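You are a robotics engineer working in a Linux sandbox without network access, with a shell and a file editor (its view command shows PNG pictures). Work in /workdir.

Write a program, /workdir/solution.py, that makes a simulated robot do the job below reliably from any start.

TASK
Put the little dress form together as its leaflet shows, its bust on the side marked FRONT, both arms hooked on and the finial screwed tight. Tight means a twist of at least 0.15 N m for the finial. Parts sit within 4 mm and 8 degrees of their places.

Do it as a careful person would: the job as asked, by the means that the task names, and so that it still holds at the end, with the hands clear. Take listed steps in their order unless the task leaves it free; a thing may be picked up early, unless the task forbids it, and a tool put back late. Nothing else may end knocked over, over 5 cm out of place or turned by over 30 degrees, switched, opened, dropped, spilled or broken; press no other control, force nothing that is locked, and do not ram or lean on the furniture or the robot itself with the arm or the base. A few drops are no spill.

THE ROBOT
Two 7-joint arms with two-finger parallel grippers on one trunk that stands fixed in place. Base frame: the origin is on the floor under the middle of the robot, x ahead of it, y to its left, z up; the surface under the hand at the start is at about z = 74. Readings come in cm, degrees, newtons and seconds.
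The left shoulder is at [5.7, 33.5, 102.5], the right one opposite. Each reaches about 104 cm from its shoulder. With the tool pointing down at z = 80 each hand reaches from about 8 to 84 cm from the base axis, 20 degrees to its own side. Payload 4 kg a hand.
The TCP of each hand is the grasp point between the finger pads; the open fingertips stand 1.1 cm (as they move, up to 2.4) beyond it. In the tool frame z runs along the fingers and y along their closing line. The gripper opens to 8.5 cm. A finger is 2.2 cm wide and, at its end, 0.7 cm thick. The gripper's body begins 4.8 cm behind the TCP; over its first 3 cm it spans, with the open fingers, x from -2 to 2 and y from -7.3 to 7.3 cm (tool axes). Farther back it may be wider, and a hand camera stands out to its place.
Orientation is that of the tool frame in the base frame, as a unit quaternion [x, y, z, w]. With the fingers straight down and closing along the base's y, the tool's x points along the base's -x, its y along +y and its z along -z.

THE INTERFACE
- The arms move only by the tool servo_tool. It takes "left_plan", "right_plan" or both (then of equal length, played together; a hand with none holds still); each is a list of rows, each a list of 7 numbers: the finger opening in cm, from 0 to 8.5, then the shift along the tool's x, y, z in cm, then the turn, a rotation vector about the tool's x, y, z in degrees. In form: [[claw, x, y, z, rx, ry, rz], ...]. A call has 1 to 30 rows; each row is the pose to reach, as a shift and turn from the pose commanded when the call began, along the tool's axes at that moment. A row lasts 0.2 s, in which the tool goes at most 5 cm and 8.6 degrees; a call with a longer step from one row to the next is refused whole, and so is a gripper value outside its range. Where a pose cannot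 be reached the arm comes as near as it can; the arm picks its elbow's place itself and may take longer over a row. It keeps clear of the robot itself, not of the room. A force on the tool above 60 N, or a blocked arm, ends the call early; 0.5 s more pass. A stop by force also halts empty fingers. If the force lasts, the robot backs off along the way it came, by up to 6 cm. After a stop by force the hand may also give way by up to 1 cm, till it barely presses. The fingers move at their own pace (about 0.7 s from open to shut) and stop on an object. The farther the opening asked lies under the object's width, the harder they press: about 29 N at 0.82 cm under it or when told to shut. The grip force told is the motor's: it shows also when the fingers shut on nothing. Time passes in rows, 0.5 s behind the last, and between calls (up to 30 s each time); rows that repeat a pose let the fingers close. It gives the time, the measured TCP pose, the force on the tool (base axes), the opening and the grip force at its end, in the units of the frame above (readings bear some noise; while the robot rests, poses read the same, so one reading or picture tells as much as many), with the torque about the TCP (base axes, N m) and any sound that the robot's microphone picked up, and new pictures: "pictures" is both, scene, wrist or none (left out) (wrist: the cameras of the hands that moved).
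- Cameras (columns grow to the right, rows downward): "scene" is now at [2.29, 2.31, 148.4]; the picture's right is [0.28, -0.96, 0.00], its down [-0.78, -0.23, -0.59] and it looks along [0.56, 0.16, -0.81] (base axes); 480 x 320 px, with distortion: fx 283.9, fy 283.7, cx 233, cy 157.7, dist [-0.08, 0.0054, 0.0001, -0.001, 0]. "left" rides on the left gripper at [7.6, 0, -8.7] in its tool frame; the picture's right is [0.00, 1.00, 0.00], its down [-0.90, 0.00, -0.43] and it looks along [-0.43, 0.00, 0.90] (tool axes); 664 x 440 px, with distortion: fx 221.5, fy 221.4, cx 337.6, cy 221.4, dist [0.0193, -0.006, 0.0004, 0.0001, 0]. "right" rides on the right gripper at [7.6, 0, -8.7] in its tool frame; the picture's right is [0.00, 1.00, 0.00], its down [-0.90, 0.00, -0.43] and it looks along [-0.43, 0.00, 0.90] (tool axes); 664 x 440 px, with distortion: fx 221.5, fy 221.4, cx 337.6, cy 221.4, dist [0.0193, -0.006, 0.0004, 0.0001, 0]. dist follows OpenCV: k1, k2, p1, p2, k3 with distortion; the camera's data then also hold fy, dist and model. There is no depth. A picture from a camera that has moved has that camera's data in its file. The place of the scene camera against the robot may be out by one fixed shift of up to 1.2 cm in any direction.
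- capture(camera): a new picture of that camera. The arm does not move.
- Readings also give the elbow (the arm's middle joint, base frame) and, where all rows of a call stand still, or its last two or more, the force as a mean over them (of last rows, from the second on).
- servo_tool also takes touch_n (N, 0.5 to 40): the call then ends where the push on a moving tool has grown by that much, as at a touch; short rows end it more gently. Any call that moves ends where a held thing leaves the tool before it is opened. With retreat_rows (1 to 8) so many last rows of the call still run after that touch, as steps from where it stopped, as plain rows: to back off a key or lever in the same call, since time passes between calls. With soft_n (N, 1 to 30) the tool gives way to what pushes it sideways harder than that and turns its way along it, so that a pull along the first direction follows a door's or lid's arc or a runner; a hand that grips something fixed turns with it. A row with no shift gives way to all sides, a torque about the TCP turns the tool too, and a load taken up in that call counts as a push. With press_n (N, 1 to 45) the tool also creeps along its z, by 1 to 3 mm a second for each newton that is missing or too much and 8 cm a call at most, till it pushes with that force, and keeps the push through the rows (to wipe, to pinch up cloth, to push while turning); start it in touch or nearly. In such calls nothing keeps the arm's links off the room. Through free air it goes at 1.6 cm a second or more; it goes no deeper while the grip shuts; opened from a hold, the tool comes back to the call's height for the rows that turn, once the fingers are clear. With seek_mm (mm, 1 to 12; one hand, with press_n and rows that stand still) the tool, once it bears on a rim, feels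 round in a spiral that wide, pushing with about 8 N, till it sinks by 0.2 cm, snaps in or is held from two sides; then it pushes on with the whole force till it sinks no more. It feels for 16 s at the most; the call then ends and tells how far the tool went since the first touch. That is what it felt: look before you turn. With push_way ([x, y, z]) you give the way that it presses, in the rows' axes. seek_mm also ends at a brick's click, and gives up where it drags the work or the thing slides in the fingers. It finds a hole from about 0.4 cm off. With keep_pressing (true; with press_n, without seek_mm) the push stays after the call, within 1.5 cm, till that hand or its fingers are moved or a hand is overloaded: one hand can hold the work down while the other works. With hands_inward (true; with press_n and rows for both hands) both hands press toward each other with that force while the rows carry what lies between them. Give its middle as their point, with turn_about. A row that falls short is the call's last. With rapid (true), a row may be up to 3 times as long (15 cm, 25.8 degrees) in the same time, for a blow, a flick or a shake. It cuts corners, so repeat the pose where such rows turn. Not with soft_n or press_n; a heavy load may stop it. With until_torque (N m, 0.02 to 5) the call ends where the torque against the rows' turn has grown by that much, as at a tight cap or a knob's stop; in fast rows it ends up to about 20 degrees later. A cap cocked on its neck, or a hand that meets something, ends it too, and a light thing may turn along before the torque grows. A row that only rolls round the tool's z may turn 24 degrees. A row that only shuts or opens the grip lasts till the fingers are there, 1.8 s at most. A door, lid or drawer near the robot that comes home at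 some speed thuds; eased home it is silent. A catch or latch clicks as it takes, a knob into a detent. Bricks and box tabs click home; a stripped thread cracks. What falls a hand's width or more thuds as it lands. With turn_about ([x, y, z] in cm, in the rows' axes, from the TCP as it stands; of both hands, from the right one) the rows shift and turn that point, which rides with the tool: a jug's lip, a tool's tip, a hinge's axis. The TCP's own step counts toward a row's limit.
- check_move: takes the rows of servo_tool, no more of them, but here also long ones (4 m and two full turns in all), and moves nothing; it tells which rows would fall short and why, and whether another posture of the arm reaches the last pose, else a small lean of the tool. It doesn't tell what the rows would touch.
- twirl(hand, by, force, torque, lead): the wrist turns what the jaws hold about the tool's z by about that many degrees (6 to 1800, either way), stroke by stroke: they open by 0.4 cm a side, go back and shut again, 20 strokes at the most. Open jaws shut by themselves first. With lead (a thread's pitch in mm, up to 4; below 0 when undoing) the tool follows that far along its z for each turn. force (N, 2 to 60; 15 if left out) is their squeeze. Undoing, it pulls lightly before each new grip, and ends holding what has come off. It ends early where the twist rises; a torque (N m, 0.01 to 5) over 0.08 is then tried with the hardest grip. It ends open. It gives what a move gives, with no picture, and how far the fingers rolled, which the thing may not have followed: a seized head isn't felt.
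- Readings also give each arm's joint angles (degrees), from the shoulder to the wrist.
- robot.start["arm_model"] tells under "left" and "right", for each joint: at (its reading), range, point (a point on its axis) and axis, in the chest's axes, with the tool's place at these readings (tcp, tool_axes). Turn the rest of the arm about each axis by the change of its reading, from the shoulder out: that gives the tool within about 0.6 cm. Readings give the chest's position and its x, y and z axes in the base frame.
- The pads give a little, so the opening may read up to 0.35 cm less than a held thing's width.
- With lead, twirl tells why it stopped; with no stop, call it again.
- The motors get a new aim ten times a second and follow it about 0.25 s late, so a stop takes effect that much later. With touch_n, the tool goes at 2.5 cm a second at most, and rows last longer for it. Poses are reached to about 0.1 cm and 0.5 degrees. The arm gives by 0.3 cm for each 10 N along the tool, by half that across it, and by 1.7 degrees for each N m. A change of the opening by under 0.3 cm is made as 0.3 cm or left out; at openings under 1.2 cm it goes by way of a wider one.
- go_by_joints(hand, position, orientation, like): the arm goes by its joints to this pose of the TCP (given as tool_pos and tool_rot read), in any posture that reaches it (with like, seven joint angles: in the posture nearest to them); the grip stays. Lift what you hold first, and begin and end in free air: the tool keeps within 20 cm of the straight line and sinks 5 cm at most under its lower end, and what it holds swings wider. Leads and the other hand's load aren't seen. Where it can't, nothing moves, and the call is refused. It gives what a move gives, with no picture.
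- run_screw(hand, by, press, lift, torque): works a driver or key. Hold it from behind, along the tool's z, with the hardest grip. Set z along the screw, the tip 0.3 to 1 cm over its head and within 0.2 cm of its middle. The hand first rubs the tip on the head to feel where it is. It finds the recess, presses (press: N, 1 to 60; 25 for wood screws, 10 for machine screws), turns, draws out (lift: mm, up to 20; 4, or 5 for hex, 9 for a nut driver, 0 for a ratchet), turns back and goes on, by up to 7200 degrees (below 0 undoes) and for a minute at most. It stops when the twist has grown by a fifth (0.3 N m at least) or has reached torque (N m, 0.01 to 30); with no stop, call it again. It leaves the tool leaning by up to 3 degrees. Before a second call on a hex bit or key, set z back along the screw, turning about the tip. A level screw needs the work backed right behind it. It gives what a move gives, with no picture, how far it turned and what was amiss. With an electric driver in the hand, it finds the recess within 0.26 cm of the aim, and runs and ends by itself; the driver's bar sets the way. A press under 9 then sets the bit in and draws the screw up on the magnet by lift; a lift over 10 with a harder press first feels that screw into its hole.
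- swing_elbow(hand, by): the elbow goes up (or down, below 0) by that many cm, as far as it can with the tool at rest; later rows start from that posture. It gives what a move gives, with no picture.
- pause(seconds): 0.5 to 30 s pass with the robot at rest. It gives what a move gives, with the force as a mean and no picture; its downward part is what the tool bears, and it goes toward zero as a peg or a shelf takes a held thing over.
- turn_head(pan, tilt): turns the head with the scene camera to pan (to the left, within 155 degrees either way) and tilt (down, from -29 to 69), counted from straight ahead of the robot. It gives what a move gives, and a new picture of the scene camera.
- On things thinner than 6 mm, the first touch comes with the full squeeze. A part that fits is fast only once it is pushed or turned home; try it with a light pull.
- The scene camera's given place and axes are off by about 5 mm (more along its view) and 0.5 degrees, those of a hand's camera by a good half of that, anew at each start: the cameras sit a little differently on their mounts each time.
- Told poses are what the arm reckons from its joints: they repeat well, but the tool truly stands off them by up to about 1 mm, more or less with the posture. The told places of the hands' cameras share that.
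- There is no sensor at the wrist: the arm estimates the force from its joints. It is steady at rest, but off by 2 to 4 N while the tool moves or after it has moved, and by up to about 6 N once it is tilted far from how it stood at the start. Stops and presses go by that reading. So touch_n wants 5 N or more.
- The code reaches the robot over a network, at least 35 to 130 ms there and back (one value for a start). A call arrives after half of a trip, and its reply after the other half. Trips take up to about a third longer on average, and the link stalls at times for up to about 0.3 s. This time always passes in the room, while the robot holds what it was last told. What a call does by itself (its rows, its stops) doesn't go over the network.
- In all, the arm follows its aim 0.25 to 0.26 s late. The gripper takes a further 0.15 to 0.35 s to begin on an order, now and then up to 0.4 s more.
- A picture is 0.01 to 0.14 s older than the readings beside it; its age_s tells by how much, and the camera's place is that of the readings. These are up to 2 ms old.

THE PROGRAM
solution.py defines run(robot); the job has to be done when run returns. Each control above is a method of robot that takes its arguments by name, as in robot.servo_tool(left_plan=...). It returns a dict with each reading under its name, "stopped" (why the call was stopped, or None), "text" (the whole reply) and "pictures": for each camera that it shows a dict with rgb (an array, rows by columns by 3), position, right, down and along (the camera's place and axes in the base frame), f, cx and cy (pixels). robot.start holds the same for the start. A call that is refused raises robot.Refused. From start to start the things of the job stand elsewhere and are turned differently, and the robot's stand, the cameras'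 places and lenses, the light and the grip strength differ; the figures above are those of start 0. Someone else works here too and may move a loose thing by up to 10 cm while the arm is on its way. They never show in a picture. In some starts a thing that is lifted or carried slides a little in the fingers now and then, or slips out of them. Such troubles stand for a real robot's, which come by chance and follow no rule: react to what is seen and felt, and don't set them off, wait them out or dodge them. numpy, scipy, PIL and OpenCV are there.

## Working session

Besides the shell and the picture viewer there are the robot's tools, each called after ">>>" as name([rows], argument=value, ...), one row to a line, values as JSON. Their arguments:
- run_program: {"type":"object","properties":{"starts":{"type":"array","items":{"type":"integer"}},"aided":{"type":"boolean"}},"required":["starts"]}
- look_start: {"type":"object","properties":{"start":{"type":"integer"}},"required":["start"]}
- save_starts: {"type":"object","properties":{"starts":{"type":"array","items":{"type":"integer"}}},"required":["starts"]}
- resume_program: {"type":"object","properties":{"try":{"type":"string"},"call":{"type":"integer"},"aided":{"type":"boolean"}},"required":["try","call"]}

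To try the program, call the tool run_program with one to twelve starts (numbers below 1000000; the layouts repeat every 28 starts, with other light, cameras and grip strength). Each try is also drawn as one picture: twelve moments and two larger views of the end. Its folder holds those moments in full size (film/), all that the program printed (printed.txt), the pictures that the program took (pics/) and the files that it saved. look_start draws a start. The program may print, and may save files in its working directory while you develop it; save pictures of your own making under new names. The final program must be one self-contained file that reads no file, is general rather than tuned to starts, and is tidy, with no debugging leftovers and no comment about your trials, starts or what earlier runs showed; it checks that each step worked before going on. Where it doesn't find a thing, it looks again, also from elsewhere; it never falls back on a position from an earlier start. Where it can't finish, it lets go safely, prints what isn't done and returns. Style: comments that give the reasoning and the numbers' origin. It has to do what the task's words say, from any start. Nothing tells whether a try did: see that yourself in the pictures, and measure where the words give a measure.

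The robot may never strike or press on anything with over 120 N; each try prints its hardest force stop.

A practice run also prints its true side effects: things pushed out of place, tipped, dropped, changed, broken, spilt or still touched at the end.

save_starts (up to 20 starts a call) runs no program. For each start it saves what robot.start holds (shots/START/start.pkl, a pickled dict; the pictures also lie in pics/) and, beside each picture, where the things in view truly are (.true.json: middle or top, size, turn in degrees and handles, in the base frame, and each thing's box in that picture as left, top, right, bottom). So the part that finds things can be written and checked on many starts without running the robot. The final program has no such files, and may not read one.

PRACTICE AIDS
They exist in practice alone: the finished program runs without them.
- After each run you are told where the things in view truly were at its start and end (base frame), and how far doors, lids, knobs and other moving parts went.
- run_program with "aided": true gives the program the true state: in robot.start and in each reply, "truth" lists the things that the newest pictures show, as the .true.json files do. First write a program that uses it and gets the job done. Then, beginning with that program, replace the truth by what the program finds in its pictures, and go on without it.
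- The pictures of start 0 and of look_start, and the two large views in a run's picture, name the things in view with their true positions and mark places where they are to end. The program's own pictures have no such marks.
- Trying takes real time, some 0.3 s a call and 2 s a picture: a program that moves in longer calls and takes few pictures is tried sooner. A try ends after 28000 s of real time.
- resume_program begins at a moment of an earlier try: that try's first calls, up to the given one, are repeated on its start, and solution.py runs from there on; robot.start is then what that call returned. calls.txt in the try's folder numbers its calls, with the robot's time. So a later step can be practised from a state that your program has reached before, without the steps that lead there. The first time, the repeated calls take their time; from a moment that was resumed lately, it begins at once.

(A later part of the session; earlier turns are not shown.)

>>> run_program(starts=[280,281,282,283,284,285,286,287,288,289,290,291], aided=true)

```text
start 280: the program ran to its end; ended at 1417 s after 644 calls; force stops 0; side effects: none; picture: runs/037_start280/film.png
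truly, at the start (base frame, cm): square pole middle [48.0, 4.9, 75.3], turned -44.0 degrees; hip section middle [43.8, 30.7, 76.3], turned -64.0 degrees; waist section middle [67.2, 13.2, 75.3], turned 179.0 degrees; bust section middle [74.8, 2.2, 78.0], turned 100.0 degrees; padded arm middle [52.3, -12.3, 74.7], turned -65.0 degrees; padded arm middle [63.2, -24.4, 74.7], turned -85.0 degrees; neck cap middle [74.0, 17.1, 74.5], turned -73.0 degrees; finial middle [75.1, -25.6, 75.4], turned -146.0 degrees; pole holder middle [69.5, 25.0, 75.1], turned -90.0 degrees; dress form foot middle [63.5, 0.0, 75.3], turned -90.0 degrees; broken gear middle [59.5, -40.5, 74.6], turned -90.0 degrees
truly, at the end (base frame, cm): square pole middle [63.5, 0.0, 86.4], turned 87.0 degrees; hip section middle [63.5, 0.0, 83.3], turned -93.0 degrees; waist section middle [63.5, 0.0, 86.9], turned 87.0 degrees; bust section middle [63.3, 0.0, 92.2], turned -93.0 degrees; padded arm middle [63.3, -4.6, 89.5], turned -93.0 degrees; padded arm middle [63.8, 4.6, 89.5], turned 87.0 degrees; neck cap middle [63.6, 0.0, 96.7], turned -62.0 degrees; finial middle [63.5, 0.0, 98.6], turned -143.0 degrees; broken gear middle [59.5, -40.5, 74.6], turned -90.0 degrees; crank middle [66.5, -54.1, 81.7], turned -90.0 degrees; pole holder middle [69.5, 25.0, 75.1], turned -90.0 degrees
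Trouble: the pole has slipped out of the left hand.
Trouble: the waist has slipped out of the left hand.
Trouble: the arm 1 has slipped out of the left hand.
LEFT []
END t 1417.1 cpu 248.078704931

start 281: the program ran to its end; ended at 311 s after 126 calls; force stops 0; side effects: df pole is still touched; picture: runs/037_start281/film.png
truly, at the start (base frame, cm): square pole middle [63.4, 26.3, 75.3], turned 158.0 degrees; hip section middle [40.7, 13.4, 76.3], turned -117.0 degrees; waist section middle [52.1, 15.9, 75.3], turned -20.0 degrees; bust section middle [72.5, -13.9, 78.0], turned 97.0 degrees; padded arm middle [50.2, -10.5, 74.7], turned -93.0 degrees; padded arm middle [45.0, -16.6, 74.7], turned -89.0 degrees; neck cap middle [52.0, 7.3, 74.5], turned 171.0 degrees; finial middle [66.6, -26.6, 75.4], turned -173.0 degrees; pole holder middle [67.4, 24.2, 75.1], turned -122.0 degrees; dress form foot middle [63.5, 0.0, 75.3], turned -90.0 degrees; broken gear middle [59.5, -40.5, 74.6], turned -90.0 degrees
truly, at the end (base frame, cm): square pole middle [38.0, 33.1, 102.8], turned 89.0 degrees; hip section middle [40.7, 13.4, 76.3], turned -117.0 degrees; waist section middle [52.1, 15.9, 75.3], turned -20.0 degrees; bust section middle [72.5, -13.9, 78.0], turned 97.0 degrees; padded arm middle [50.2, -10.5, 74.7], turned -93.0 degrees; padded arm middle [45.0, -16.6, 74.7], turned -89.0 degrees; neck cap middle [52.0, 7.3, 74.5], turned 171.0 degrees; finial middle [66.6, -26.6, 75.4], turned -173.0 degrees; broken gear middle [59.5, -40.5, 74.6], turned -90.0 degrees; pole holder middle [67.4, 24.2, 75.1], turned -122.0 degrees
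Trouble: the pole has slipped out of the left hand.
Trouble: no longer seen in place: pole.
Trouble: no way is found to go on with the pole.
Trouble: no way is found to go on with the pole.
Trouble: no way is found to go on with the pole.
Trouble: no place is found for the pole.
Trouble: no way is found to go on with the pole.
Trouble: no way is found to go on with the pole.
Trouble: no place is found for the pole.
Trouble: no way is found to go on with the pole.
LEFT ['pole', 'hip', 'waist', 'bust', 'arm 1', 'arm 2', 'cap', 'finial']
Trouble in clearing the hands: no place is found for the pole.
Trouble in clearing the hands: no place is found for the pole.
Trouble in clearing the hands: no place is found for the pole.
END t 311.3 cpu 222.93348923000002

start 282: the program ran to its end; ended at 1658 s after 760 calls; force stops 0; side effects: none; picture: runs/037_start282/film.png
truly, at the start (base frame, cm): square pole middle [71.7, 5.7, 75.3], turned -112.0 degrees; hip section middle [57.5, 8.8, 76.3], turned 75.0 degrees; waist section middle [68.0, 26.2, 75.3], turned -54.0 degrees; bust section middle [77.5, -28.0, 78.0], turned 118.0 degrees; padded arm middle [58.8, -22.5, 74.7], turned -90.0 degrees; padded arm middle [65.0, -31.7, 74.7], turned -102.0 degrees; neck cap middle [59.1, -4.4, 74.5], turned 158.0 degrees; finial middle [63.8, -37.5, 75.4], turned -81.0 degrees; dress form foot middle [68.5, -10.0, 75.3], turned -90.0 degrees; pole holder middle [74.5, 15.0, 75.1], turned -90.0 degrees; broken gear middle [64.5, -50.5, 74.6], turned -90.0 degrees
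truly, at the end (base frame, cm): square pole middle [68.5, -10.0, 86.4], turned -3.0 degrees; hip section middle [68.5, -10.0, 83.3], turned 88.0 degrees; waist section middle [68.5, -10.0, 86.9], turned -93.0 degrees; bust section middle [68.3, -10.0, 92.2], turned -93.0 degrees; padded arm middle [68.8, -5.4, 89.5], turned 87.0 degrees; padded arm middle [68.3, -14.7, 89.5], turned -93.0 degrees; neck cap middle [68.6, -10.1, 96.7], turned -170.0 degrees; finial middle [68.5, -10.0, 98.6], turned -102.0 degrees; broken gear middle [64.5, -50.5, 74.6], turned -90.0 degrees
Trouble: the pole has slipped out of the left hand.
Trouble: no longer seen in place: hip.
Trouble: the waist has slipped out of the left hand.
Trouble: the bust has slipped out of the right hand.
Trouble: the cap has slipped out of the right hand.
LEFT []
END t 1658.4 cpu 349.73684522599996

start 283: the program ran to its end; ended at 919 s after 454 calls; force stops 0; side effects: none; picture: runs/037_start283/film.png
truly, at the start (base frame, cm): square pole middle [60.6, 28.6, 75.3], turned 1.0 degrees; hip section middle [74.1, 10.9, 76.3], turned -92.0 degrees; waist section middle [48.9, 14.7, 75.3], turned 175.0 degrees; bust section middle [75.9, -28.1, 78.0], turned -66.0 degrees; padded arm middle [52.6, -9.0, 74.7], turned -87.0 degrees; padded arm middle [55.6, -18.3, 74.7], turned -89.0 degrees; neck cap middle [72.8, -6.9, 74.5], turned 91.0 degrees; finial middle [71.9, -14.6, 75.4], turned -154.0 degrees; pole holder middle [69.5, 30.0, 75.1], turned -90.0 degrees; broken gear middle [59.5, -35.5, 74.6], turned -90.0 degrees; dress form foot middle [63.5, 5.0, 75.3], turned -90.0 degrees; crank middle [66.5, -49.1, 81.7], turned -90.0 degrees; dress form leaflet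 middle [91.6, 9.6, 87.3], turned -92.0 degrees; drive gear middle [66.5, -50.5, 78.3], turned -90.0 degrees
truly, at the end (base frame, cm): square pole middle [63.5, 5.0, 86.4], turned 90.0 degrees; hip section middle [63.5, 5.0, 83.3], turned -90.0 degrees; waist section middle [63.5, 5.0, 86.9], turned -90.0 degrees; bust section middle [63.3, 5.0, 92.2], turned -90.0 degrees; padded arm middle [63.5, 0.3, 89.5], turned -91.0 degrees; padded arm middle [44.6, -14.6, 74.7], turned 141.0 degrees; neck cap middle [72.8, -6.9, 74.5], turned 91.0 degrees; finial middle [71.9, -14.6, 75.4], turned -154.0 degrees; broken gear middle [59.5, -35.5, 74.6], turned -90.0 degrees; crank middle [66.5, -49.1, 81.7], turned -90.0 degrees; pole holder middle [69.5, 30.0, 75.1], turned -90.0 degrees; drive gear middle [66.5, -50.5, 78.3], turned -90.0 degrees; winding cone middle [66.5, -59.3, 84.4], turned -90.0 degrees; bridge plate middle [66.5, -54.1, 77.6], turned -90.0 degrees
Trouble: the waist has slipped out of the right hand.
Trouble: the arm 2 has slipped out of the right hand.
Trouble: the left hand did not get hold of the arm 2.
Trouble: the left hand did not get hold of the arm 2.
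Trouble: the left hand did not get hold of the arm 2.
Trouble: the left hand did not get hold of the arm 2.
Trouble: the left hand did not get hold of the arm 2.
Trouble: the left hand did not get hold of the arm 2.
Trouble: no longer seen in place: arm 2.
LEFT ['arm 2', 'cap', 'finial']
END t 919.2 cpu 185.285264565

start 284: the program ran to its end; ended at 1652 s after 734 calls; force stops 0; side effects: none; picture: runs/037_start284/film.png
truly, at the start (base frame, cm): square pole middle [57.3, 16.8, 75.3], turned 80.0 degrees; hip section middle [81.1, 9.3, 76.3], turned -46.0 degrees; waist section middle [57.8, 4.1, 75.3], turned -81.0 degrees; bust section middle [60.5, -34.9, 78.0], turned -153.0 degrees; padded arm middle [54.7, -15.5, 74.7], turned -112.0 degrees; padded arm middle [68.0, -18.8, 74.7], turned -59.0 degrees; neck cap middle [56.9, -6.3, 74.5], turned 17.0 degrees; finial middle [78.1, -25.1, 75.4], turned -45.0 degrees; dress form foot middle [68.5, -5.0, 75.3], turned -90.0 degrees; pole holder middle [74.5, 20.0, 75.1], turned -90.0 degrees; broken gear middle [64.5, -45.5, 74.6], turned -90.0 degrees
truly, at the end (base frame, cm): square pole middle [68.5, -5.0, 86.4], turned -3.0 degrees; hip section middle [68.6, -5.0, 83.3], turned -93.0 degrees; waist section middle [68.5, -5.0, 86.9], turned -92.0 degrees; bust section middle [68.3, -4.9, 92.2], turned -93.0 degrees; padded arm middle [68.3, -9.6, 89.5], turned -93.0 degrees; padded arm middle [68.8, -0.3, 89.5], turned 87.0 degrees; neck cap middle [68.6, -5.0, 96.7], turned 43.0 degrees; finial middle [68.5, -5.0, 98.6], turned -129.0 degrees; broken gear middle [64.5, -45.5, 74.6], turned -90.0 degrees
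Trouble: the hip has slipped out of the left hand.
Trouble: the waist has slipped out of the left hand.
Trouble: the arm 2 has slipped out of the left hand.
Trouble: the fingers shut to 0.0 cm at the finial.
Trouble: the finial has slipped out of the right hand.
LEFT []
END t 1652.4 cpu 292.010567517

start 285: the program ran to its end; ended at 618 s after 273 calls; force stops 0; side effects: none; picture: runs/037_start285/film.png
truly, at the start (base frame, cm): square pole middle [67.7, 37.6, 75.3], turned 140.0 degrees; hip section middle [58.7, 15.6, 76.3], turned -93.0 degrees; waist section middle [82.2, 29.5, 75.3], turned 47.0 degrees; bust section middle [74.8, -19.9, 78.0], turned -125.0 degrees; padded arm middle [47.9, 0.0, 74.7], turned -92.0 degrees; padded arm middle [61.1, -11.2, 74.7], turned -81.0 degrees; neck cap middle [41.3, 19.0, 74.5], turned 46.0 degrees; finial middle [65.4, -19.8, 75.4], turned 174.0 degrees; pole holder middle [69.5, 25.0, 75.1], turned -90.0 degrees; dress form foot middle [63.5, 0.0, 75.3], turned -90.0 degrees
truly, at the end (base frame, cm): square pole middle [63.5, 0.0, 86.4], turned -180.0 degrees; hip section middle [44.1, -27.9, 76.6], turned -30.0 degrees; waist section middle [82.2, 29.5, 75.3], turned 47.0 degrees; bust section middle [74.8, -19.9, 78.0], turned -125.0 degrees; padded arm middle [47.9, 0.0, 74.7], turned -92.0 degrees; padded arm middle [61.1, -11.2, 74.7], turned -81.0 degrees; neck cap middle [41.3, 19.0, 74.5], turned 46.0 degrees; finial middle [65.4, -19.8, 75.4], turned 174.0 degrees; broken gear middle [59.5, -40.5, 74.6], turned -90.0 degrees; pole holder middle [69.5, 25.2, 75.1], turned -91.0 degrees
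Trouble: the pole has slipped out of the left hand.
Trouble: the hip has slipped out of the left hand.
LEFT ['hip', 'waist', 'bust', 'arm 1', 'arm 2', 'cap', 'finial']
END t 618.2 cpu 243.830238356

start 286: the program ran to its end; ended at 1671 s after 735 calls; force stops 0; side effects: none; picture: runs/037_start286/film.png
truly, at the start (base frame, cm): square pole middle [72.7, 25.3, 75.3], turned 53.0 degrees; hip section middle [45.0, 12.6, 76.3], turned 172.0 degrees; waist section middle [46.4, -11.9, 75.3], turned -48.0 degrees; bust section middle [76.0, -9.8, 78.0], turned 25.0 degrees; padded arm middle [49.8, -20.6, 74.7], turned -70.0 degrees; padded arm middle [66.5, -34.0, 74.7], turned -127.0 degrees; neck cap middle [53.4, 3.3, 74.5], turned -53.0 degrees; finial middle [69.6, -25.5, 75.4], turned -153.0 degrees; pole holder middle [69.5, 15.0, 75.1], turned -90.0 degrees; dress form foot middle [63.5, -10.0, 75.3], turned -90.0 degrees; broken gear middle [59.5, -50.5, 74.6], turned -90.0 degrees
truly, at the end (base frame, cm): square pole middle [63.5, -10.0, 86.4], turned 177.0 degrees; hip section middle [63.5, -10.0, 83.3], turned 88.0 degrees; waist section middle [63.5, -10.0, 86.9], turned 87.0 degrees; bust section middle [63.3, -10.0, 92.2], turned -92.0 degrees; padded arm middle [63.7, -5.4, 89.5], turned 88.0 degrees; padded arm middle [63.3, -14.6, 89.5], turned -92.0 degrees; neck cap middle [63.5, -10.0, 96.7], turned 157.0 degrees; finial middle [63.5, -10.0, 98.6], turned 176.0 degrees; broken gear middle [59.5, -50.5, 74.6], turned -90.0 degrees
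Trouble: the pole has slipped out of the left hand.
Trouble: the hip has slipped out of the right hand.
Trouble: the waist has slipped out of the right hand.
Trouble: the cap has slipped out of the right hand.
LEFT []
END t 1671.3 cpu 288.911773714

start 287: the program ran to its end; ended at 483 s after 194 calls; force stops 0; side effects: none; picture: runs/037_start287/film.png
truly, at the start (base frame, cm): square pole middle [36.7, 3.4, 75.3], turned -36.0 degrees; hip section middle [50.2, 21.4, 76.3], turned 155.0 degrees; waist section middle [60.4, 10.2, 75.3], turned -40.0 degrees; bust section middle [73.0, -34.3, 78.0], turned 105.0 degrees; padded arm middle [68.3, -21.9, 74.7], turned -61.0 degrees; padded arm middle [52.1, -31.5, 74.7], turned -95.0 degrees; neck cap middle [63.3, 0.5, 74.5], turned -144.0 degrees; finial middle [63.5, -40.5, 75.4], turned -25.0 degrees; dress form foot middle [63.5, -10.0, 75.3], turned -90.0 degrees; pole holder middle [69.5, 15.0, 75.1], turned -90.0 degrees; broken gear middle [59.5, -50.5, 74.6], turned -90.0 degrees; dress form leaflet middle [89.9, -1.1, 87.3], turned -89.0 degrees
truly, at the end (base frame, cm): square pole middle [27.1, -6.2, 75.3], turned -165.0 degrees; hip section middle [50.2, 21.4, 76.3], turned 155.0 degrees; waist section middle [60.4, 10.2, 75.3], turned -40.0 degrees; bust section middle [73.0, -34.3, 78.0], turned 105.0 degrees; padded arm middle [68.3, -21.9, 74.7], turned -61.0 degrees; padded arm middle [52.1, -31.5, 74.7], turned -95.0 degrees; neck cap middle [63.3, 0.5, 74.5], turned -144.0 degrees; finial middle [63.5, -40.5, 75.4], turned -25.0 degrees; broken gear middle [59.5, -50.5, 74.6], turned -90.0 degrees
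Trouble: the pole has slipped out of the left hand.
Trouble: the pole is not found.
Trouble: the pole is not found.
Trouble: the pole is not found.
Trouble: the pole is not found.
Trouble: the pole is not found.
LEFT ['pole', 'hip', 'waist', 'bust', 'arm 1', 'arm 2', 'cap', 'finial']
END t 482.6 cpu 366.659376095

start 288: the program ran to its end; ended at 1995 s after 868 calls; force stops 0; side effects: none; picture: runs/037_start288/film.png
truly, at the start (base frame, cm): square pole middle [77.5, 22.0, 75.3], turned -178.0 degrees; hip section middle [50.5, 14.8, 76.3], turned 159.0 degrees; waist section middle [46.3, -12.6, 75.3], turned 133.0 degrees; bust section middle [75.2, -6.1, 78.0], turned 107.0 degrees; padded arm middle [57.2, -18.1, 74.7], turned -87.0 degrees; padded arm middle [48.4, -23.9, 74.7], turned -98.0 degrees; neck cap middle [64.3, 29.2, 74.5], turned 31.0 degrees; finial middle [65.8, -19.7, 75.4], turned 101.0 degrees; dress form foot middle [63.5, -5.0, 75.3], turned -90.0 degrees; pole holder middle [69.5, 20.0, 75.1], turned -90.0 degrees
truly, at the end (base frame, cm): square pole middle [63.5, -5.0, 86.4], turned -5.0 degrees; hip section middle [63.5, -5.0, 83.3], turned -95.0 degrees; waist section middle [63.5, -5.0, 86.9], turned -95.0 degrees; bust section middle [63.3, -4.9, 92.2], turned -95.0 degrees; padded arm middle [63.9, -0.3, 89.5], turned 85.0 degrees; padded arm middle [63.1, -9.6, 89.5], turned -95.0 degrees; neck cap middle [63.5, -5.0, 96.7], turned 104.0 degrees; finial middle [63.5, -5.0, 98.6], turned -86.0 degrees; broken gear middle [59.5, -45.5, 74.6], turned -90.0 degrees
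Trouble: the pole has slipped out of the left hand.
Trouble: the hip has slipped out of the right hand.
Trouble: the bust has slipped out of the right hand.
Trouble: the cap has slipped out of the left hand.
Trouble: the cap has slipped out of the left hand.
Trouble: the finial has slipped out of the right hand.
LEFT []
END t 1995.3 cpu 395.232090124

start 289: the program ran to its end; ended at 1866 s after 844 calls; force stops 0; side effects: none; picture: runs/037_start289/film.png
truly, at the start (base frame, cm): square pole middle [73.4, 21.4, 75.3], turned -51.0 degrees; hip section middle [74.9, 4.1, 76.3], turned 145.0 degrees; waist section middle [63.7, 3.3, 75.3], turned 30.0 degrees; bust section middle [76.8, -21.8, 78.0], turned 3.0 degrees; padded arm middle [51.3, -11.4, 74.7], turned -121.0 degrees; padded arm middle [49.3, -21.5, 74.7], turned -70.0 degrees; neck cap middle [54.7, 7.9, 74.5], turned -159.0 degrees; finial middle [63.5, -36.4, 75.4], turned 40.0 degrees; pole holder middle [74.5, 15.0, 75.1], turned -90.0 degrees; dress form foot middle [68.5, -10.0, 75.3], turned -90.0 degrees
truly, at the end (base frame, cm): square pole middle [68.5, -10.0, 86.4], turned 87.0 degrees; hip section middle [68.5, -10.0, 83.3], turned 87.0 degrees; waist section middle [68.5, -10.0, 86.9], turned 87.0 degrees; bust section middle [68.3, -10.0, 92.2], turned -93.0 degrees; padded arm middle [68.3, -14.7, 89.5], turned -93.0 degrees; padded arm middle [68.7, -5.4, 89.5], turned 87.0 degrees; neck cap middle [68.5, -10.1, 96.7], turned 67.0 degrees; finial middle [68.5, -10.0, 98.6], turned 30.0 degrees; broken gear middle [64.5, -50.5, 74.6], turned -90.0 degrees
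Trouble: the pole has slipped out of the left hand.
Trouble: the pole has shifted in the fingers.
Trouble: the left arm was stopped on its way (None).
Trouble: the pole has shifted in the fingers.
Trouble: the hip has slipped out of the right hand.
Trouble: the arm 1 has slipped out of the left hand.
Trouble: the arm 2 has slipped out of the right hand.
Trouble: the cap has slipped out of the right hand.
Trouble: the cap has slipped out of the right hand.
LEFT []
END t 1865.9 cpu 308.033539662

start 290: the program ran to its end; ended at 1318 s after 536 calls; force stops 0; side effects: none; picture: runs/037_start290/film.png
truly, at the start (base frame, cm): square pole middle [61.8, 3.5, 75.3], turned -92.0 degrees; hip section middle [45.3, -13.2, 76.3], turned -135.0 degrees; waist section middle [53.3, 17.8, 75.3], turned -18.0 degrees; bust section middle [51.5, -37.7, 78.0], turned -177.0 degrees; padded arm middle [61.4, -23.9, 74.7], turned -84.0 degrees; padded arm middle [48.4, -22.9, 74.7], turned -79.0 degrees; neck cap middle [64.2, 24.2, 74.5], turned -21.0 degrees; finial middle [71.5, -32.6, 75.4], turned 150.0 degrees; dress form foot middle [63.5, -10.0, 75.3], turned -90.0 degrees; pole holder middle [69.5, 15.0, 75.1], turned -90.0 degrees; dress form leaflet middle [87.5, -15.8, 87.3], turned -86.0 degrees; broken gear middle [59.5, -50.5, 74.6], turned -90.0 degrees
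truly, at the end (base frame, cm): square pole middle [63.5, -10.0, 86.4], turned 0.0 degrees; hip section middle [63.5, -10.0, 83.3], turned -89.0 degrees; waist section middle [63.5, -10.0, 86.9], turned 90.0 degrees; bust section middle [44.0, -7.0, 78.0], turned 60.0 degrees; padded arm middle [61.4, -23.9, 74.7], turned -84.0 degrees; padded arm middle [48.4, -22.9, 74.7], turned -79.0 degrees; neck cap middle [64.2, 24.2, 74.5], turned -21.0 degrees; finial middle [71.5, -32.6, 75.4], turned 150.0 degrees; broken gear middle [59.5, -50.5, 74.6], turned -90.0 degrees
Trouble: the hip has slipped out of the left hand.
Trouble: the waist has slipped out of the right hand.
Trouble: the bust has slipped out of the right hand.
Trouble: the bust faces the other way.
Trouble: the bust has slipped out of the right hand.
Trouble: no longer seen in place: bust.
LEFT ['bust', 'arm 1', 'arm 2', 'cap', 'finial']
END t 1318.4 cpu 430.134237184

start 291: the program ran to its end; ended at 1435 s after 666 calls; force stops 0; side effects: none; picture: runs/037_start291/film.png
truly, at the start (base frame, cm): square pole middle [75.0, 2.8, 75.7], turned -44.0 degrees; hip section middle [54.7, 18.4, 76.3], turned -93.0 degrees; waist section middle [56.7, 6.0, 75.3], turned -67.0 degrees; bust section middle [56.5, -7.1, 78.0], turned -111.0 degrees; padded arm middle [54.4, -18.1, 74.7], turned -63.0 degrees; padded arm middle [63.0, -30.2, 74.7], turned -93.0 degrees; neck cap middle [73.5, 21.8, 74.5], turned -35.0 degrees; finial middle [77.2, -29.0, 75.4], turned -152.0 degrees; dress form foot middle [68.5, -10.0, 75.3], turned -90.0 degrees; pole holder middle [74.5, 15.0, 75.1], turned -90.0 degrees; broken gear middle [64.5, -50.5, 74.6], turned -90.0 degrees
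truly, at the end (base frame, cm): square pole middle [68.5, -10.0, 86.4], turned 87.0 degrees; hip section middle [68.5, -10.0, 83.3], turned -93.0 degrees; waist section middle [68.5, -10.0, 86.9], turned -93.0 degrees; bust section middle [68.3, -10.0, 92.2], turned -93.0 degrees; padded arm middle [68.3, -14.7, 89.5], turned -93.0 degrees; padded arm middle [68.8, -5.4, 89.5], turned 87.0 degrees; neck cap middle [68.6, -10.0, 96.7], turned 71.0 degrees; finial middle [68.5, -10.0, 98.6], turned -165.0 degrees; broken gear middle [64.5, -50.5, 74.6], turned -90.0 degrees
Trouble: the hip has slipped out of the left hand.
Trouble: the arm 1 has slipped out of the right hand.
Trouble: the fingers shut to 0.0 cm at the cap.
Trouble: the cap has slipped out of the left hand.
LEFT []
END t 1435.0 cpu 239.660794356
```

```bash
cd /workdir; grep -v "recheck.*sup 0.00/0" runs/037_start281/dev.txt | cut -c1-220 | sed -n 10,60p
```

```text
[28 t=47 cpu=3] park right
foot [63.48 -0.04 75.33] tilt 0.0 yaw 179.8 | err [-0.02 -0.04  0.03] true yaw -90.0 tilt 0
bust [ 72.52 -13.99  77.97] tilt 0.0 yaw 6.8 | err [ 0.02 -0.09 -0.03] true yaw 97.0 tilt 0
hip [40.71 13.4  76.35] tilt 0.0 yaw 152.6 | err [0.01 0.   0.05] true yaw -117.0 tilt 0
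waist [52.06 15.92 75.31] tilt 0.0 yaw 69.9 | err [-0.04  0.02  0.01] true yaw -20.0 tilt 0
pole [63.44 26.25 75.39] tilt 94.6 yaw -113.4 | err [ 0.04 -0.05  0.09] true yaw 158.0 tilt 95
arm 1 [ 50.13 -10.6   74.75] tilt 88.2 yaw -110.6 | err [-0.07 -0.1   0.05] true yaw -93.0 tilt 88
arm 2 [ 44.92 -16.73  74.73] tilt 88.3 yaw -104.0 | err [-0.08 -0.13  0.03] true yaw -89.0 tilt 88
finial [ 66.58 -26.63  75.48] tilt 0.0 yaw 0.0 | err [-0.02 -0.03  0.08] true yaw -173.0 tilt 0
cap [51.95  7.27 74.49] tilt 0.0 yaw 0.0 | err [-0.05 -0.03 -0.01] true yaw 171.0 tilt 0
{'left': array([-0.01, -0.17, -0.51, -0.23, -0.02, -0.03]), 'right': array([-0.07, -0.11,  0.27,  0.24, -0.03, -0.05])} back [ 83.  82.  82.  82. 100. 100.  81.  81.  82.  82.  83. 100. 100. 100.  78.] left 59.6000000000
PLAN {np.str_('hip'): 0, np.str_('finial'): 0, np.str_('pole'): 0, np.str_('arm 2'): 0}
== state 30: pole
[30 t=51 cpu=117] pick pole left G(w1.0 c2.4 True)
[31 t=82 cpu=117] go_to left <[65.2 30.7 82.6] head -112 tilt 40 cam up>
  [35|v10] recheck pole: sup 0.91/224 ch [ 0.03 -0.01  0.01 -0.01  0.08 -0.11] [63.46 26.28 75.4 ] tilt 94.7 yaw -113.4 | err [ 0.06 -0.02  0.1 ] true yaw 158.0 tilt 95
  [41|v11] in hand pole: sup 0.82/232 ch [-0.06 -0.    0.13  0.11 -0.26  0.01] [63.53 26.4  81.38] tilt 94.5 yaw -113.4 | err [0.03 0.1  0.18] true yaw 158.0 tilt 95
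== state 41: pole
[41 t=102 cpu=117] insert left Seat(foot 90)
[41 t=102 cpu=117] go_to left <[63.5  1.6 95.3] head -90 tilt 55 cam down>
   DROP pole from [63.51 26.4  87.4 ]
  [43] TEXT heard: thud
Trouble: the pole has slipped out of the left hand.
== state 46: pole
[46 t=111 cpu=118] find_lost
[46 t=111 cpu=118] park left [[-12.7   2.7 -13.  103.3   0.
[48 t=116 cpu=118] park left
[48 t=116 cpu=118] park right
[49 t=118 cpu=118] go_to left <[ 53.  15. 104.] head 90 tilt 0 cam down>
[52 t=122 cpu=118] go_to left <[ 70.  22. 102.] head 0 tilt 25 cam up>
[55 t=128 cpu=118] go_to left <[ 69.   1. 100.] head 0 tilt 30 cam up>
[58 t=132 cpu=119] go_to left <[55.  3. 98.] head 180 tilt 0 cam down>
[61 t=136 cpu=119] park left
[64 t=140 cpu=119] go_to right <[ 53. -15. 104.] head -90 tilt 0 cam down>
[67 t=146 cpu=119] go_to right <[ 70. -22. 102.] head 0 tilt 25 cam up>
[70 t=152 cpu=120] go_to right <[ 69.  -1. 100.] head 0 tilt 30 cam up>
[73 t=156 cpu=120] go_to right <[55. -3. 98.] head -180 tilt 0 cam down>
[76 t=159 cpu=120] park right
   FOUND pole [49.28 54.53 75.34] tilt 93.9 yaw -106.4 | err [-0.12  0.43  0.04] true yaw -13.0 tilt 95 [0.71 0.71 0.07]
[78 t=163 cpu=175] pick pole left G(w1.530357993763889 c1.8 False)
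[79 t=194 cpu=175] go_to left <[50.7 53.7 82.1] head 150 tilt 55 cam down>
[79 t=194 cpu=175] park right [[ -2.45  71.81  12.86  48.76 
  [83|v20] recheck pole: sup 0.33/241 ch [-0.02 -0.13  0.   -0.01  0.84  0.75] [49.22 54.41 75.35] tilt 94.7 yaw -106.5 | err [-0.18  0.31  0.05] true yaw -13.0 tilt 95
Trouble: no longer seen in place: pole.
== state 83: pole
[83 t=200 cpu=175] find_lost
[83 t=200 cpu=175] park left [[-12.    2.9 -12.4 103.    0.
[85 t=205 cpu=175] park left
[85 t=205 cpu=175] park right
[86 t=206 cpu=175] go_to left <[ 41.  36. 105.] head 90 tilt 0 cam down>
[89 t=213 cpu=175] go_to left <[ 58.  43. 103.] head 0 tilt 25 cam up>
```

```bash
cd /workdir; grep -v "recheck.*sup 0.00/0" runs/037_start283/dev.txt | cut -c1-230 | sed -n '/DROP arm 2/,$p' | grep -v "park\|^ [ 0-9-]*\.\|go_to" | head -70
```

```text
   DROP arm 2 from [50.08  2.44 80.33]
  [305] TEXT heard: thud
Trouble: the arm 2 has slipped out of the right hand.
== state 308: arm 2
[308 t=664 cpu=162] find_lost
   FOUND arm 2 [48.73  1.22 74.83] tilt 88.2 yaw -160.9 | err [ 0.33  0.12 -0.47] true yaw -150.0 tilt 88 [ 0.99 -0.12 -0.03]
[339 t=718 cpu=177] pick arm 2 right G(w1.55 c0.0 False)
  [344|v78] recheck arm 2: sup 0.70/133 ch [ 0.01 -0.04  0.01 -0.05 -0.08 -0.07] [48.76  1.26 74.84] tilt 88.1 yaw -161.7 | err [ 0.36  0.16 -0.46] true yaw -150.0 tilt 88
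  [350|v79] in hand arm 2: sup 0.72/91 ch [-0.08  0.   -0.08 -0.05  1.38 -0.03] [48.78  1.17 79.89] tilt 89.6 yaw -149.1 | err [ 0.38  0.17 -0.41] true yaw -150.0 tilt 88
== state 350: arm 2
[350 t=750 cpu=178] hand_over right <[49. 14. 85.] head 90 tilt 40 cam down> G(w1.8 c0.0 True)
  [358|v81] in hand arm 2: sup 0.64/147 ch [ 0.01 -0.   -0.01  0.01 -0.09 -0.07] [49.81 15.28 83.69] tilt 61.7 yaw 91.2 | err [ 0.31  0.08 -0.41] true yaw 110.0 tilt 61
  [361] servo_tool stopped: stopped in row 14 (left hand): the force on the tool changed by as much as was asked; the commanded pose now lies on the row's line, as far along as the tool got {'left': array([-0.3, -1.3,  1.8]), 'rig
Trouble: the left hand did not get hold of the arm 2.
== state 364: arm 2
[364 t=774 cpu=179] hand_over right <[49. 14. 85.] head 90 tilt 40 cam down> G(w1.8 c0.0 True)
  [369|v83] in hand arm 2: sup 0.64/149 ch [0.   0.01 0.   0.17 0.01 0.28] [49.86 15.25 83.7 ] tilt 61.7 yaw 91.3 | err [ 0.26  0.05 -0.4 ] true yaw 109.0 tilt 60
  [372] servo_tool stopped: stopped in row 14 (left hand): the force on the tool changed by as much as was asked; the commanded pose now lies on the row's line, as far along as the tool got {'left': array([ 0.9, -1.8,  1.4]), 'rig
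Trouble: the left hand did not get hold of the arm 2.
== state 375: arm 2
[375 t=789 cpu=180] hand_over right <[49. 14. 85.] head 90 tilt 40 cam down> G(w1.8 c0.0 True)
  [380|v85] in hand arm 2: sup 0.66/148 ch [ 0.02  0.01  0.01  0.06 -0.86 -0.67] [50.02 14.79 83.27] tilt 61.7 yaw 89.7 | err [ 0.32  0.09 -0.43] true yaw 109.0 tilt 61
  [383] servo_tool stopped: stopped in row 13 (left hand): the force on the tool changed by as much as was asked; the commanded pose now lies on the row's line, as far along as the tool got {'left': array([ 0.3, -2. ,  0.6]), 'rig
Trouble: the left hand did not get hold of the arm 2.
[386 t=805 cpu=181] put_down right <[ 39.7 -21.8  74.8] head -157 tilt 92 cam down>
  [394|v86] recheck arm 2: sup 0.69/134 ch [ 0.03  0.04  0.    0.02 -0.07 -0.11] [ 44.02 -21.04  74.77] tilt 88.0 yaw -83.5 | err [ 0.02  0.26 -0.53] true yaw -71.0 tilt 88
== state 394: arm 2
[394 t=823 cpu=181] pick arm 2 right G(w1.55 c0.0 False)
  [398|v87] recheck arm 2: sup 0.70/134 ch [ 0.03 -0.    0.    0.01 -0.05 -0.  ] [ 43.99 -21.05  74.77] tilt 87.9 yaw -83.9 | err [-0.01  0.25 -0.53] true yaw -71.0 tilt 88
  [404|v88] in hand arm 2: sup 0.80/87 ch [-0.46  0.01 -0.17  0.1   1.47 -0.01] [ 44.13 -20.99  80.18] tilt 89.3 yaw -72.1 | err [ 0.03  0.31 -0.12] true yaw -70.0 tilt 88
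== state 404: arm 2
[404 t=837 cpu=182] hand_over right <[49. 14. 85.] head 90 tilt 40 cam down> G(w1.8 c0.0 True)
  [411|v90] in hand arm 2: sup 0.64/146 ch [ 0.28  0.    0.07 -0.26 -0.25 -0.83] [49.81 15.23 83.7 ] tilt 61.4 yaw 90.6 | err [ 0.21  0.13 -0.4 ] true yaw 114.0 tilt 61
Trouble: the left hand did not get hold of the arm 2.
== state 418: arm 2
[418 t=862 cpu=183] hand_over right <[49. 14. 85.] head 90 tilt 40 cam down> G(w1.8 c0.0 True)
  [424|v92] in hand arm 2: sup 0.60/150 ch [0.03 0.02 0.04 0.79 0.4  0.53] [49.8  15.3  83.74] tilt 62.1 yaw 91.3 | err [ 0.3   0.2  -0.46] true yaw 115.0 tilt 62
Trouble: the left hand did not get hold of the arm 2.
== state 431: arm 2
[431 t=880 cpu=184] hand_over right <[49. 14. 85.] head 90 tilt 40 cam down> G(w1.8 c0.0 True)
  [436|v94] in hand arm 2: sup 0.64/148 ch [-0.01 -0.    0.    0.05  0.28  0.15] [49.81 15.3  83.73] tilt 62.4 yaw 91.8 | err [ 0.21  0.2  -0.47] true yaw 115.0 tilt 62
Trouble: the left hand did not get hold of the arm 2.
[443 t=897 cpu=185] put_down right <[ 47.3 -11.2  74.8] head 53 tilt 92 cam down>
  [450|v95] recheck arm 2: sup 0.05/133 ch [ 0.06 -0.03  0.   -0.14 -0.16  0.52] [ 44.04 -13.98  74.77] tilt 87.9 yaw 126.0 | err [-0.56  0.62  0.07] true yaw 141.0 tilt 88
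Trouble: no longer seen in place: arm 2.
LEFT ['arm 2', 'cap', 'finial']
END t 919.2 cpu 185.285264565
== end state 454
```

```bash
cd /workdir; grep -v "recheck.*sup 0.00/0" runs/037_start285/dev.txt | cut -c1-200 | sed -n '/DROP hip/,$p' | grep -v "park\|^ [ 0-9-]*\.\|go_to" | head -60; echo; grep -v "recheck.*sup 0.00/0" runs/037_start290/dev.txt | cut -c1-200 | sed -n '/DROP waist/,$p' | grep -v "park\|^ [ 0-9-]*\.\|go_to" | sed -n '/state.*bust/,$p' | head -70
```

```text
   DROP hip from [ 66.58   6.4  101.99]
  [129] TEXT heard: thud
Trouble: the hip has slipped out of the left hand.
== state 132: hip
[132 t=306 cpu=184] find_lost
   FOUND hip [68.41 12.38 76.67] tilt 96.4 yaw -60.2 | err [ 0.01 -0.02  0.07] true yaw 46.0 tilt 96 [ 0.99 -0.03  0.11]
[183 t=437 cpu=235] pick hip left G(w7.9 c4.0 False)
  [188|v42] recheck hip: sup 0.98/123 ch [ 0.05 -0.01  0.01 -0.11 -0.16 -0.01] [68.38 12.41 76.68] tilt 96.3 yaw -59.7 | err [-0.02  0.01  0.08] true yaw 46.0 tilt 96
  [194|v43] in hand hip: sup 0.88/204 ch [ 0.02  0.02 -0.06 -0.33  1.94  0.  ] [68.41 12.43 83.35] tilt 98.4 yaw -56.0 | err [0.01 0.03 0.05] true yaw 46.0 tilt 96
== state 194: hip
[194 t=483 cpu=236] put_down left <[ 42.9 -30.   76.8] head 60 tilt 84 cam down>
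  [203|v44] recheck hip: sup 0.96/124 ch [ 0.13  0.09  0.02 -0.21 -0.82  0.06] [ 44.01 -27.9   76.61] tilt 95.5 yaw -117.7 | err [0.01 0.   0.01] true yaw -30.0 tilt 96
== state 203: hip
[203 t=502 cpu=237] pick hip left G(w7.9 c4.0 False)
  [207|v45] recheck hip: sup 0.97/124 ch [ 0.01 -0.01  0.02 -0.22 -0.29  0.03] [ 44.03 -27.9   76.62] tilt 95.2 yaw -115.2 | err [0.03 0.   0.02] true yaw -30.0 tilt 96
  [213|v46] in hand hip: sup 0.91/204 ch [ 0.02 -0.01 -0.07 -0.17  2.41 -0.2 ] [ 43.96 -27.98  83.06] tilt 97.5 yaw -118.1 | err [0.06 0.02 0.06] true yaw -29.0 tilt 96
== state 213: hip
[213 t=517 cpu=238] put_down left <[ 42.9 -30.   76.8] head 60 tilt 84 cam down>
  [220|v47] recheck hip: sup 0.96/124 ch [ 0.05 -0.03  0.02 -0.18 -0.87  0.29] [ 44.06 -27.99  76.6 ] tilt 95.4 yaw -117.8 | err [0.06 0.01 0.  ] true yaw -29.0 tilt 96
== state 220: hip
[220 t=529 cpu=239] pick hip left G(w7.9 c4.0 False)
  [224|v48] recheck hip: sup 0.98/125 ch [ 0.01  0.    0.02 -0.26 -0.07  0.05] [ 44.06 -27.98  76.62] tilt 95.3 yaw -114.9 | err [0.06 0.02 0.02] true yaw -29.0 tilt 96
  [230|v49] in hand hip: sup 0.92/204 ch [ 0.02 -0.   -0.09  0.02  2.48 -0.24] [ 44.05 -28.07  83.14] tilt 97.7 yaw -117.0 | err [0.05 0.03 0.04] true yaw -29.0 tilt 96
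== state 230: hip
[230 t=545 cpu=240] put_down left <[ 42.9 -30.   76.8] head 60 tilt 84 cam down>
  [237|v50] recheck hip: sup 0.97/124 ch [ 0.09 -0.01  0.02 -0.26 -0.65 -0.06] [ 44.03 -27.93  76.61] tilt 95.6 yaw -117.4 | err [0.03 0.07 0.01] true yaw -30.0 tilt 96
== state 237: hip
[237 t=557 cpu=241] pick hip left G(w7.9 c4.0 False)
  [241|v51] recheck hip: sup 0.98/124 ch [-0.   -0.01  0.02 -0.19 -0.01 -0.  ] [ 44.04 -27.94  76.63] tilt 95.6 yaw -115.5 | err [0.04 0.06 0.03] true yaw -30.0 tilt 96
  [247|v52] in hand hip: sup 0.93/201 ch [ 0.15 -0.01 -0.1   0.12  2.33 -0.25] [ 43.99 -28.02  83.03] tilt 97.9 yaw -115.8 | err [-0.01 -0.02  0.03] true yaw -30.0 tilt 96
== state 247: hip
[247 t=573 cpu=242] put_down left <[ 42.9 -30.   76.8] head 60 tilt 84 cam down>
  [254|v53] recheck hip: sup 0.97/125 ch [ 0.09 -0.03  0.02 -0.23 -0.49 -0.07] [ 44.07 -27.95  76.61] tilt 95.8 yaw -117.8 | err [-0.03  0.05  0.01] true yaw -30.0 tilt 96
== state 254: hip
[254 t=585 cpu=243] pick hip left G(w7.9 c4.0 False)
  [258|v54] recheck hip: sup 0.97/124 ch [ 0.03  0.    0.02 -0.16 -0.5  -0.08] [ 44.08 -27.93  76.63] tilt 95.3 yaw -116.0 | err [-0.02  0.07  0.03] true yaw -30.0 tilt 96
  [264|v55] in hand hip: sup 0.91/202 ch [ 0.11 -0.01 -0.05  0.01  2.38 -0.34] [ 44.04 -28.02  83.  ] tilt 98.0 yaw -116.3 | err [ 0.04 -0.02  0.1 ] true yaw -30.0 tilt 96
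== state 264: hip
[264 t=600 cpu=243] put_down left <[ 42.9 -30.   76.8] head 60 tilt 84 cam down>
  [271|v56] recheck hip: sup 0.98/124 ch [ 0.09 -0.01  0.02 -0.18 -0.23 -0.06] [ 44.07 -27.92  76.6 ] tilt 96.0 yaw -118.4 | err [-0.03 -0.02  0.  ] true yaw -30.0 tilt 96
LEFT ['hip', 'waist', 'bust', 'arm 1', 'arm 2', 'cap', 'finial']
END t 618.2 cpu 243.830238356
== end state 273

== state 259: bust
[259 t=576 cpu=204] pick bust right G(w2.65 c0.0 True)
  [265|v57] recheck bust: sup 0.71/177 ch [ 0.02  0.02 -0.01 -0.    0.   -0.26] [ 51.54 -37.63  78.04] tilt 0.0 yaw 93.1 | err [0.04 0.07 0.04] true yaw -177.0 tilt 0
  [271|v58] in hand bust: sup 0.72/215 ch [ 0.05  0.02  0.01 -0.2  -0.01 -0.07] [ 51.54 -37.65  83.04] tilt 0.5 yaw 93.2 | err [0.04 0.05 0.04] true yaw -177.0 tilt 0
== state 271: bust
[271 t=601 cpu=204] insert right Seat(pole 0)
  [273] go_by_joints stopped: stopped (right hand): the held thing left the tool; the commanded pose is now the measured one {'left': array([-0.8, -0.2, -0.8]), 'right': array([-1.2,  1.2, -1.7])}
  [273] TEXT heard: thud
Trouble: the bust has slipped out of the right hand.
== state 273: bust
[273 t=606 cpu=204] find_lost
   FOUND bust [62.33  7.11 76.01] tilt 104.7 yaw -76.8 | err [ 0.03 -0.09 -0.39] true yaw 15.0 tilt 103 [ 0.97 -0.01  0.25]
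[323 t=724 cpu=273] pick bust left G(w2.65 c3.0 True)
  [328|v71] recheck bust: sup 0.90/153 ch [-0.01  0.01 -0.01  0.12  0.4   0.1 ] [62.33  7.1  75.99] tilt 105.1 yaw -77.1 | err [ 0.03 -0.1  -0.41] true yaw 15.0 tilt 103
  [331] TEXT elbow near wall servo_tool 9.3
  [332] TEXT elbow near wall servo_tool 9.2
  [334|v72] in hand bust: sup 0.78/222 ch [ 0.01  0.01  0.01 -0.27 -1.72  0.17] [62.3   7.15 83.8 ] tilt 103.4 yaw -78.5 | err [-0.   -0.15 -0.5 ] true yaw 15.0 tilt 103
== state 334: bust
[334 t=776 cpu=276] put_down left <[44.1 -6.8 74. ] head 0 tilt 180 cam down>
  [342|v73] recheck bust: sup 0.61/273 ch [ 0.03 -0.01  0.02  0.   -0.    0.12] [44.01 -7.05 78.02] tilt 0.0 yaw -119.9 | err [-0.29 -0.45  0.02] true yaw 150.0 tilt 0
== state 342: bust
[342 t=800 cpu=277] pick bust right G(w2.65 c0.0 True)
  [349|v74] recheck bust: sup 0.70/180 ch [ 0.04  0.03 -0.01  0.   -0.   -0.2 ] [44.06 -7.02 78.01] tilt 0.0 yaw -120.1 | err [-0.24 -0.42  0.01] true yaw 150.0 tilt 0
  [355|v75] in hand bust: sup 0.71/213 ch [-0.02  0.02 -0.04 -0.18 -0.11  0.15] [44.01 -6.97 83.  ] tilt 0.2 yaw -120.1 | err [-0.19 -0.37 -0.  ] true yaw 150.0 tilt 0
== state 355: bust
[355 t=825 cpu=278] insert right Seat(pole 0)
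  [366|v77] form foot: sup 0.90/429 ch [ 0.03 -0.05  0.    0.01 -0.    0.23] [ 63.51 -10.01  75.36] tilt 0.2 yaw -179.6 | err [ 0.01 -0.01  0.06] true yaw -90.0 tilt 0
  [366|v77] in hand bust: sup 0.58/418 ch [-0.03  0.01  0.01 -0.33 -0.25  0.51] [ 63.3  -10.13 104.5 ] tilt 0.4 yaw -179.8 | err [-0.5  -0.03  0.  ] true yaw 90.0 tilt 0
  [366|v77] host pole: sup 0.67/101 ch [-0.01 -0.02 -0.    0.04 -0.05  0.02] [ 63.55 -10.02  86.41] tilt 0.1 yaw -179.8 | err [ 0.05 -0.02  0.01] true yaw 0.0 tilt 0
  [366|v77] load bust: sup 0.61/420 ch [-0.03  0.01  0.02 -0.16 -0.26  0.1 ] [ 63.31 -10.12 104.5 ] tilt 0.3 yaw 179.8 | err [-0.49 -0.02  0.  ] true yaw 90.0 tilt 0
Trouble: the bust faces the other way.
== state 366: bust
[366 t=862 cpu=284] put_down right <[50.9  7.2 74. ] head 0 tilt 180 cam down>
  [372] servo_tool stopped: stopped in row 8 (right hand): the force on the tool changed by as much as was asked; the commanded pose now lies on the row's line, as far along as the tool got {'left': a
  [376|v78] recheck bust: sup 0.78/170 ch [-0.02 -0.08 -0.01 -0.   -0.    0.98] [51.    6.97 77.99] tilt 0.0 yaw -59.0 | err [-0.   -0.03 -0.01] true yaw 31.0 tilt 0
== state 376: bust
[376 t=890 cpu=285] pick bust right G(w2.65 c0.0 True)
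  [381|v79] recheck bust: sup 0.74/186 ch [-0.02 -0.01 -0.01  0.    0.    0.16] [50.98  6.96 77.98] tilt 0.0 yaw -58.9 | err [-0.02 -0.04 -0.02] true yaw 31.0 tilt 0
  [387|v80] in hand bust: sup 0.78/220 ch [-0.   -0.01  0.01  0.24 -0.15  0.24] [50.98  6.93 83.01] tilt 0.4 yaw -58.7 | err [-0.02  0.03  0.01] true yaw 31.0 tilt 0
== state 387: bust
[387 t=914 cpu=286] insert right Seat(pole 0)
  [388] go_by_joints stopped: stopped (right hand): the held thing left the tool; the commanded pose is now the measured one {'left': array([ 0.3, -0.5, -1.7]), 'right': array([-1. ,  0.2, -1.3])}
  [388] TEXT heard: thud
Trouble: the bust has slipped out of the right hand.
== state 388: bust
[388 t=918 cpu=286] find_lost
   FOUND bust [65.41  5.68 76.23] tilt 108.7 yaw 176.7 | err [ 0.01 -0.02  0.03] true yaw 87.0 tilt 108 [0.95 0.   0.32]
[440 t=1041 cpu=358] pick bust left G(w6.85 c2.0 False)
  [445|v93] recheck bust: sup 0.94/138 ch [ 0.02 -0.01 -0.    0.04  0.3   0.05] [65.43  5.67 76.23] tilt 109.0 yaw 176.7 | err [ 0.03 -0.03  0.03] true yaw 87.0 tilt 108
  [451|v94] in hand bust: sup 0.79/161 ch [ 0.   -0.02 -0.03 -0.02  1.   -1.  ] [65.34  5.66 82.12] tilt 110.2 yaw 179.3 | err [-0.06 -0.04  0.02] true yaw 87.0 tilt 108
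== state 451: bust
[451 t=1092 cpu=360] put_down left <[44.  -3.2 76.1] head -90 tilt 110 cam down>
  [460|v95] recheck bust: sup 0.06/182 ch [ 0.01  0.04 -0.01  0.38 -0.25  0.4 ] [44.07 -7.05 77.22] tilt 69.4 yaw -88.6 | err [-0.03  1.85  1.02] true yaw 0.0 tilt 108
Trouble: no longer seen in place: bust.
== state 460: bust
[460 t=1120 cpu=360] find_lost
   FOUND bust [44.1  -8.92 76.23] tilt 108.4 yaw 89.6 | err [ 0.   -0.02  0.03] true yaw 0.0 tilt 108 [ 0.95 -0.    0.32]
[511 t=1237 cpu=429] pick bust right G(w2.65 c3.0 True)
  [516|v108] recheck bust: sup 0.88/148 ch [ 0.02  0.01 -0.   -0.12  0.6  -0.2 ] [44.11 -8.94 76.23] tilt 109.0 yaw 89.8 | err [ 0.01 -0.04  0.03] true yaw 0.0 tilt 108
  [522|v109] in hand bust: sup 0.80/214 ch [-0.05 -0.01  0.06 -0.18 -1.2   0.02] [44.12 -9.09 84.58] tilt 107.7 yaw 89.6 | err [ 0.02 -0.09 -0.02] true yaw 0.0 tilt 108
LEFT ['bust', 'arm 1', 'arm 2', 'cap', 'finial']
[524 t=1295 cpu=430] put_down right <[43.8 -6.9 74. ] head 0 tilt 180 cam down>
  [533|v110] recheck bust: sup 0.74/268 ch [-0.03 -0.01  0.   -0.   -0.    0.01] [44.   -7.04 78.  ] tilt 0.0 yaw -30.0 | err [-0.   -0.04  0.  ] true yaw 60.0 tilt 0
END t 1318.4 cpu 430.134237184
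== end state 536
```

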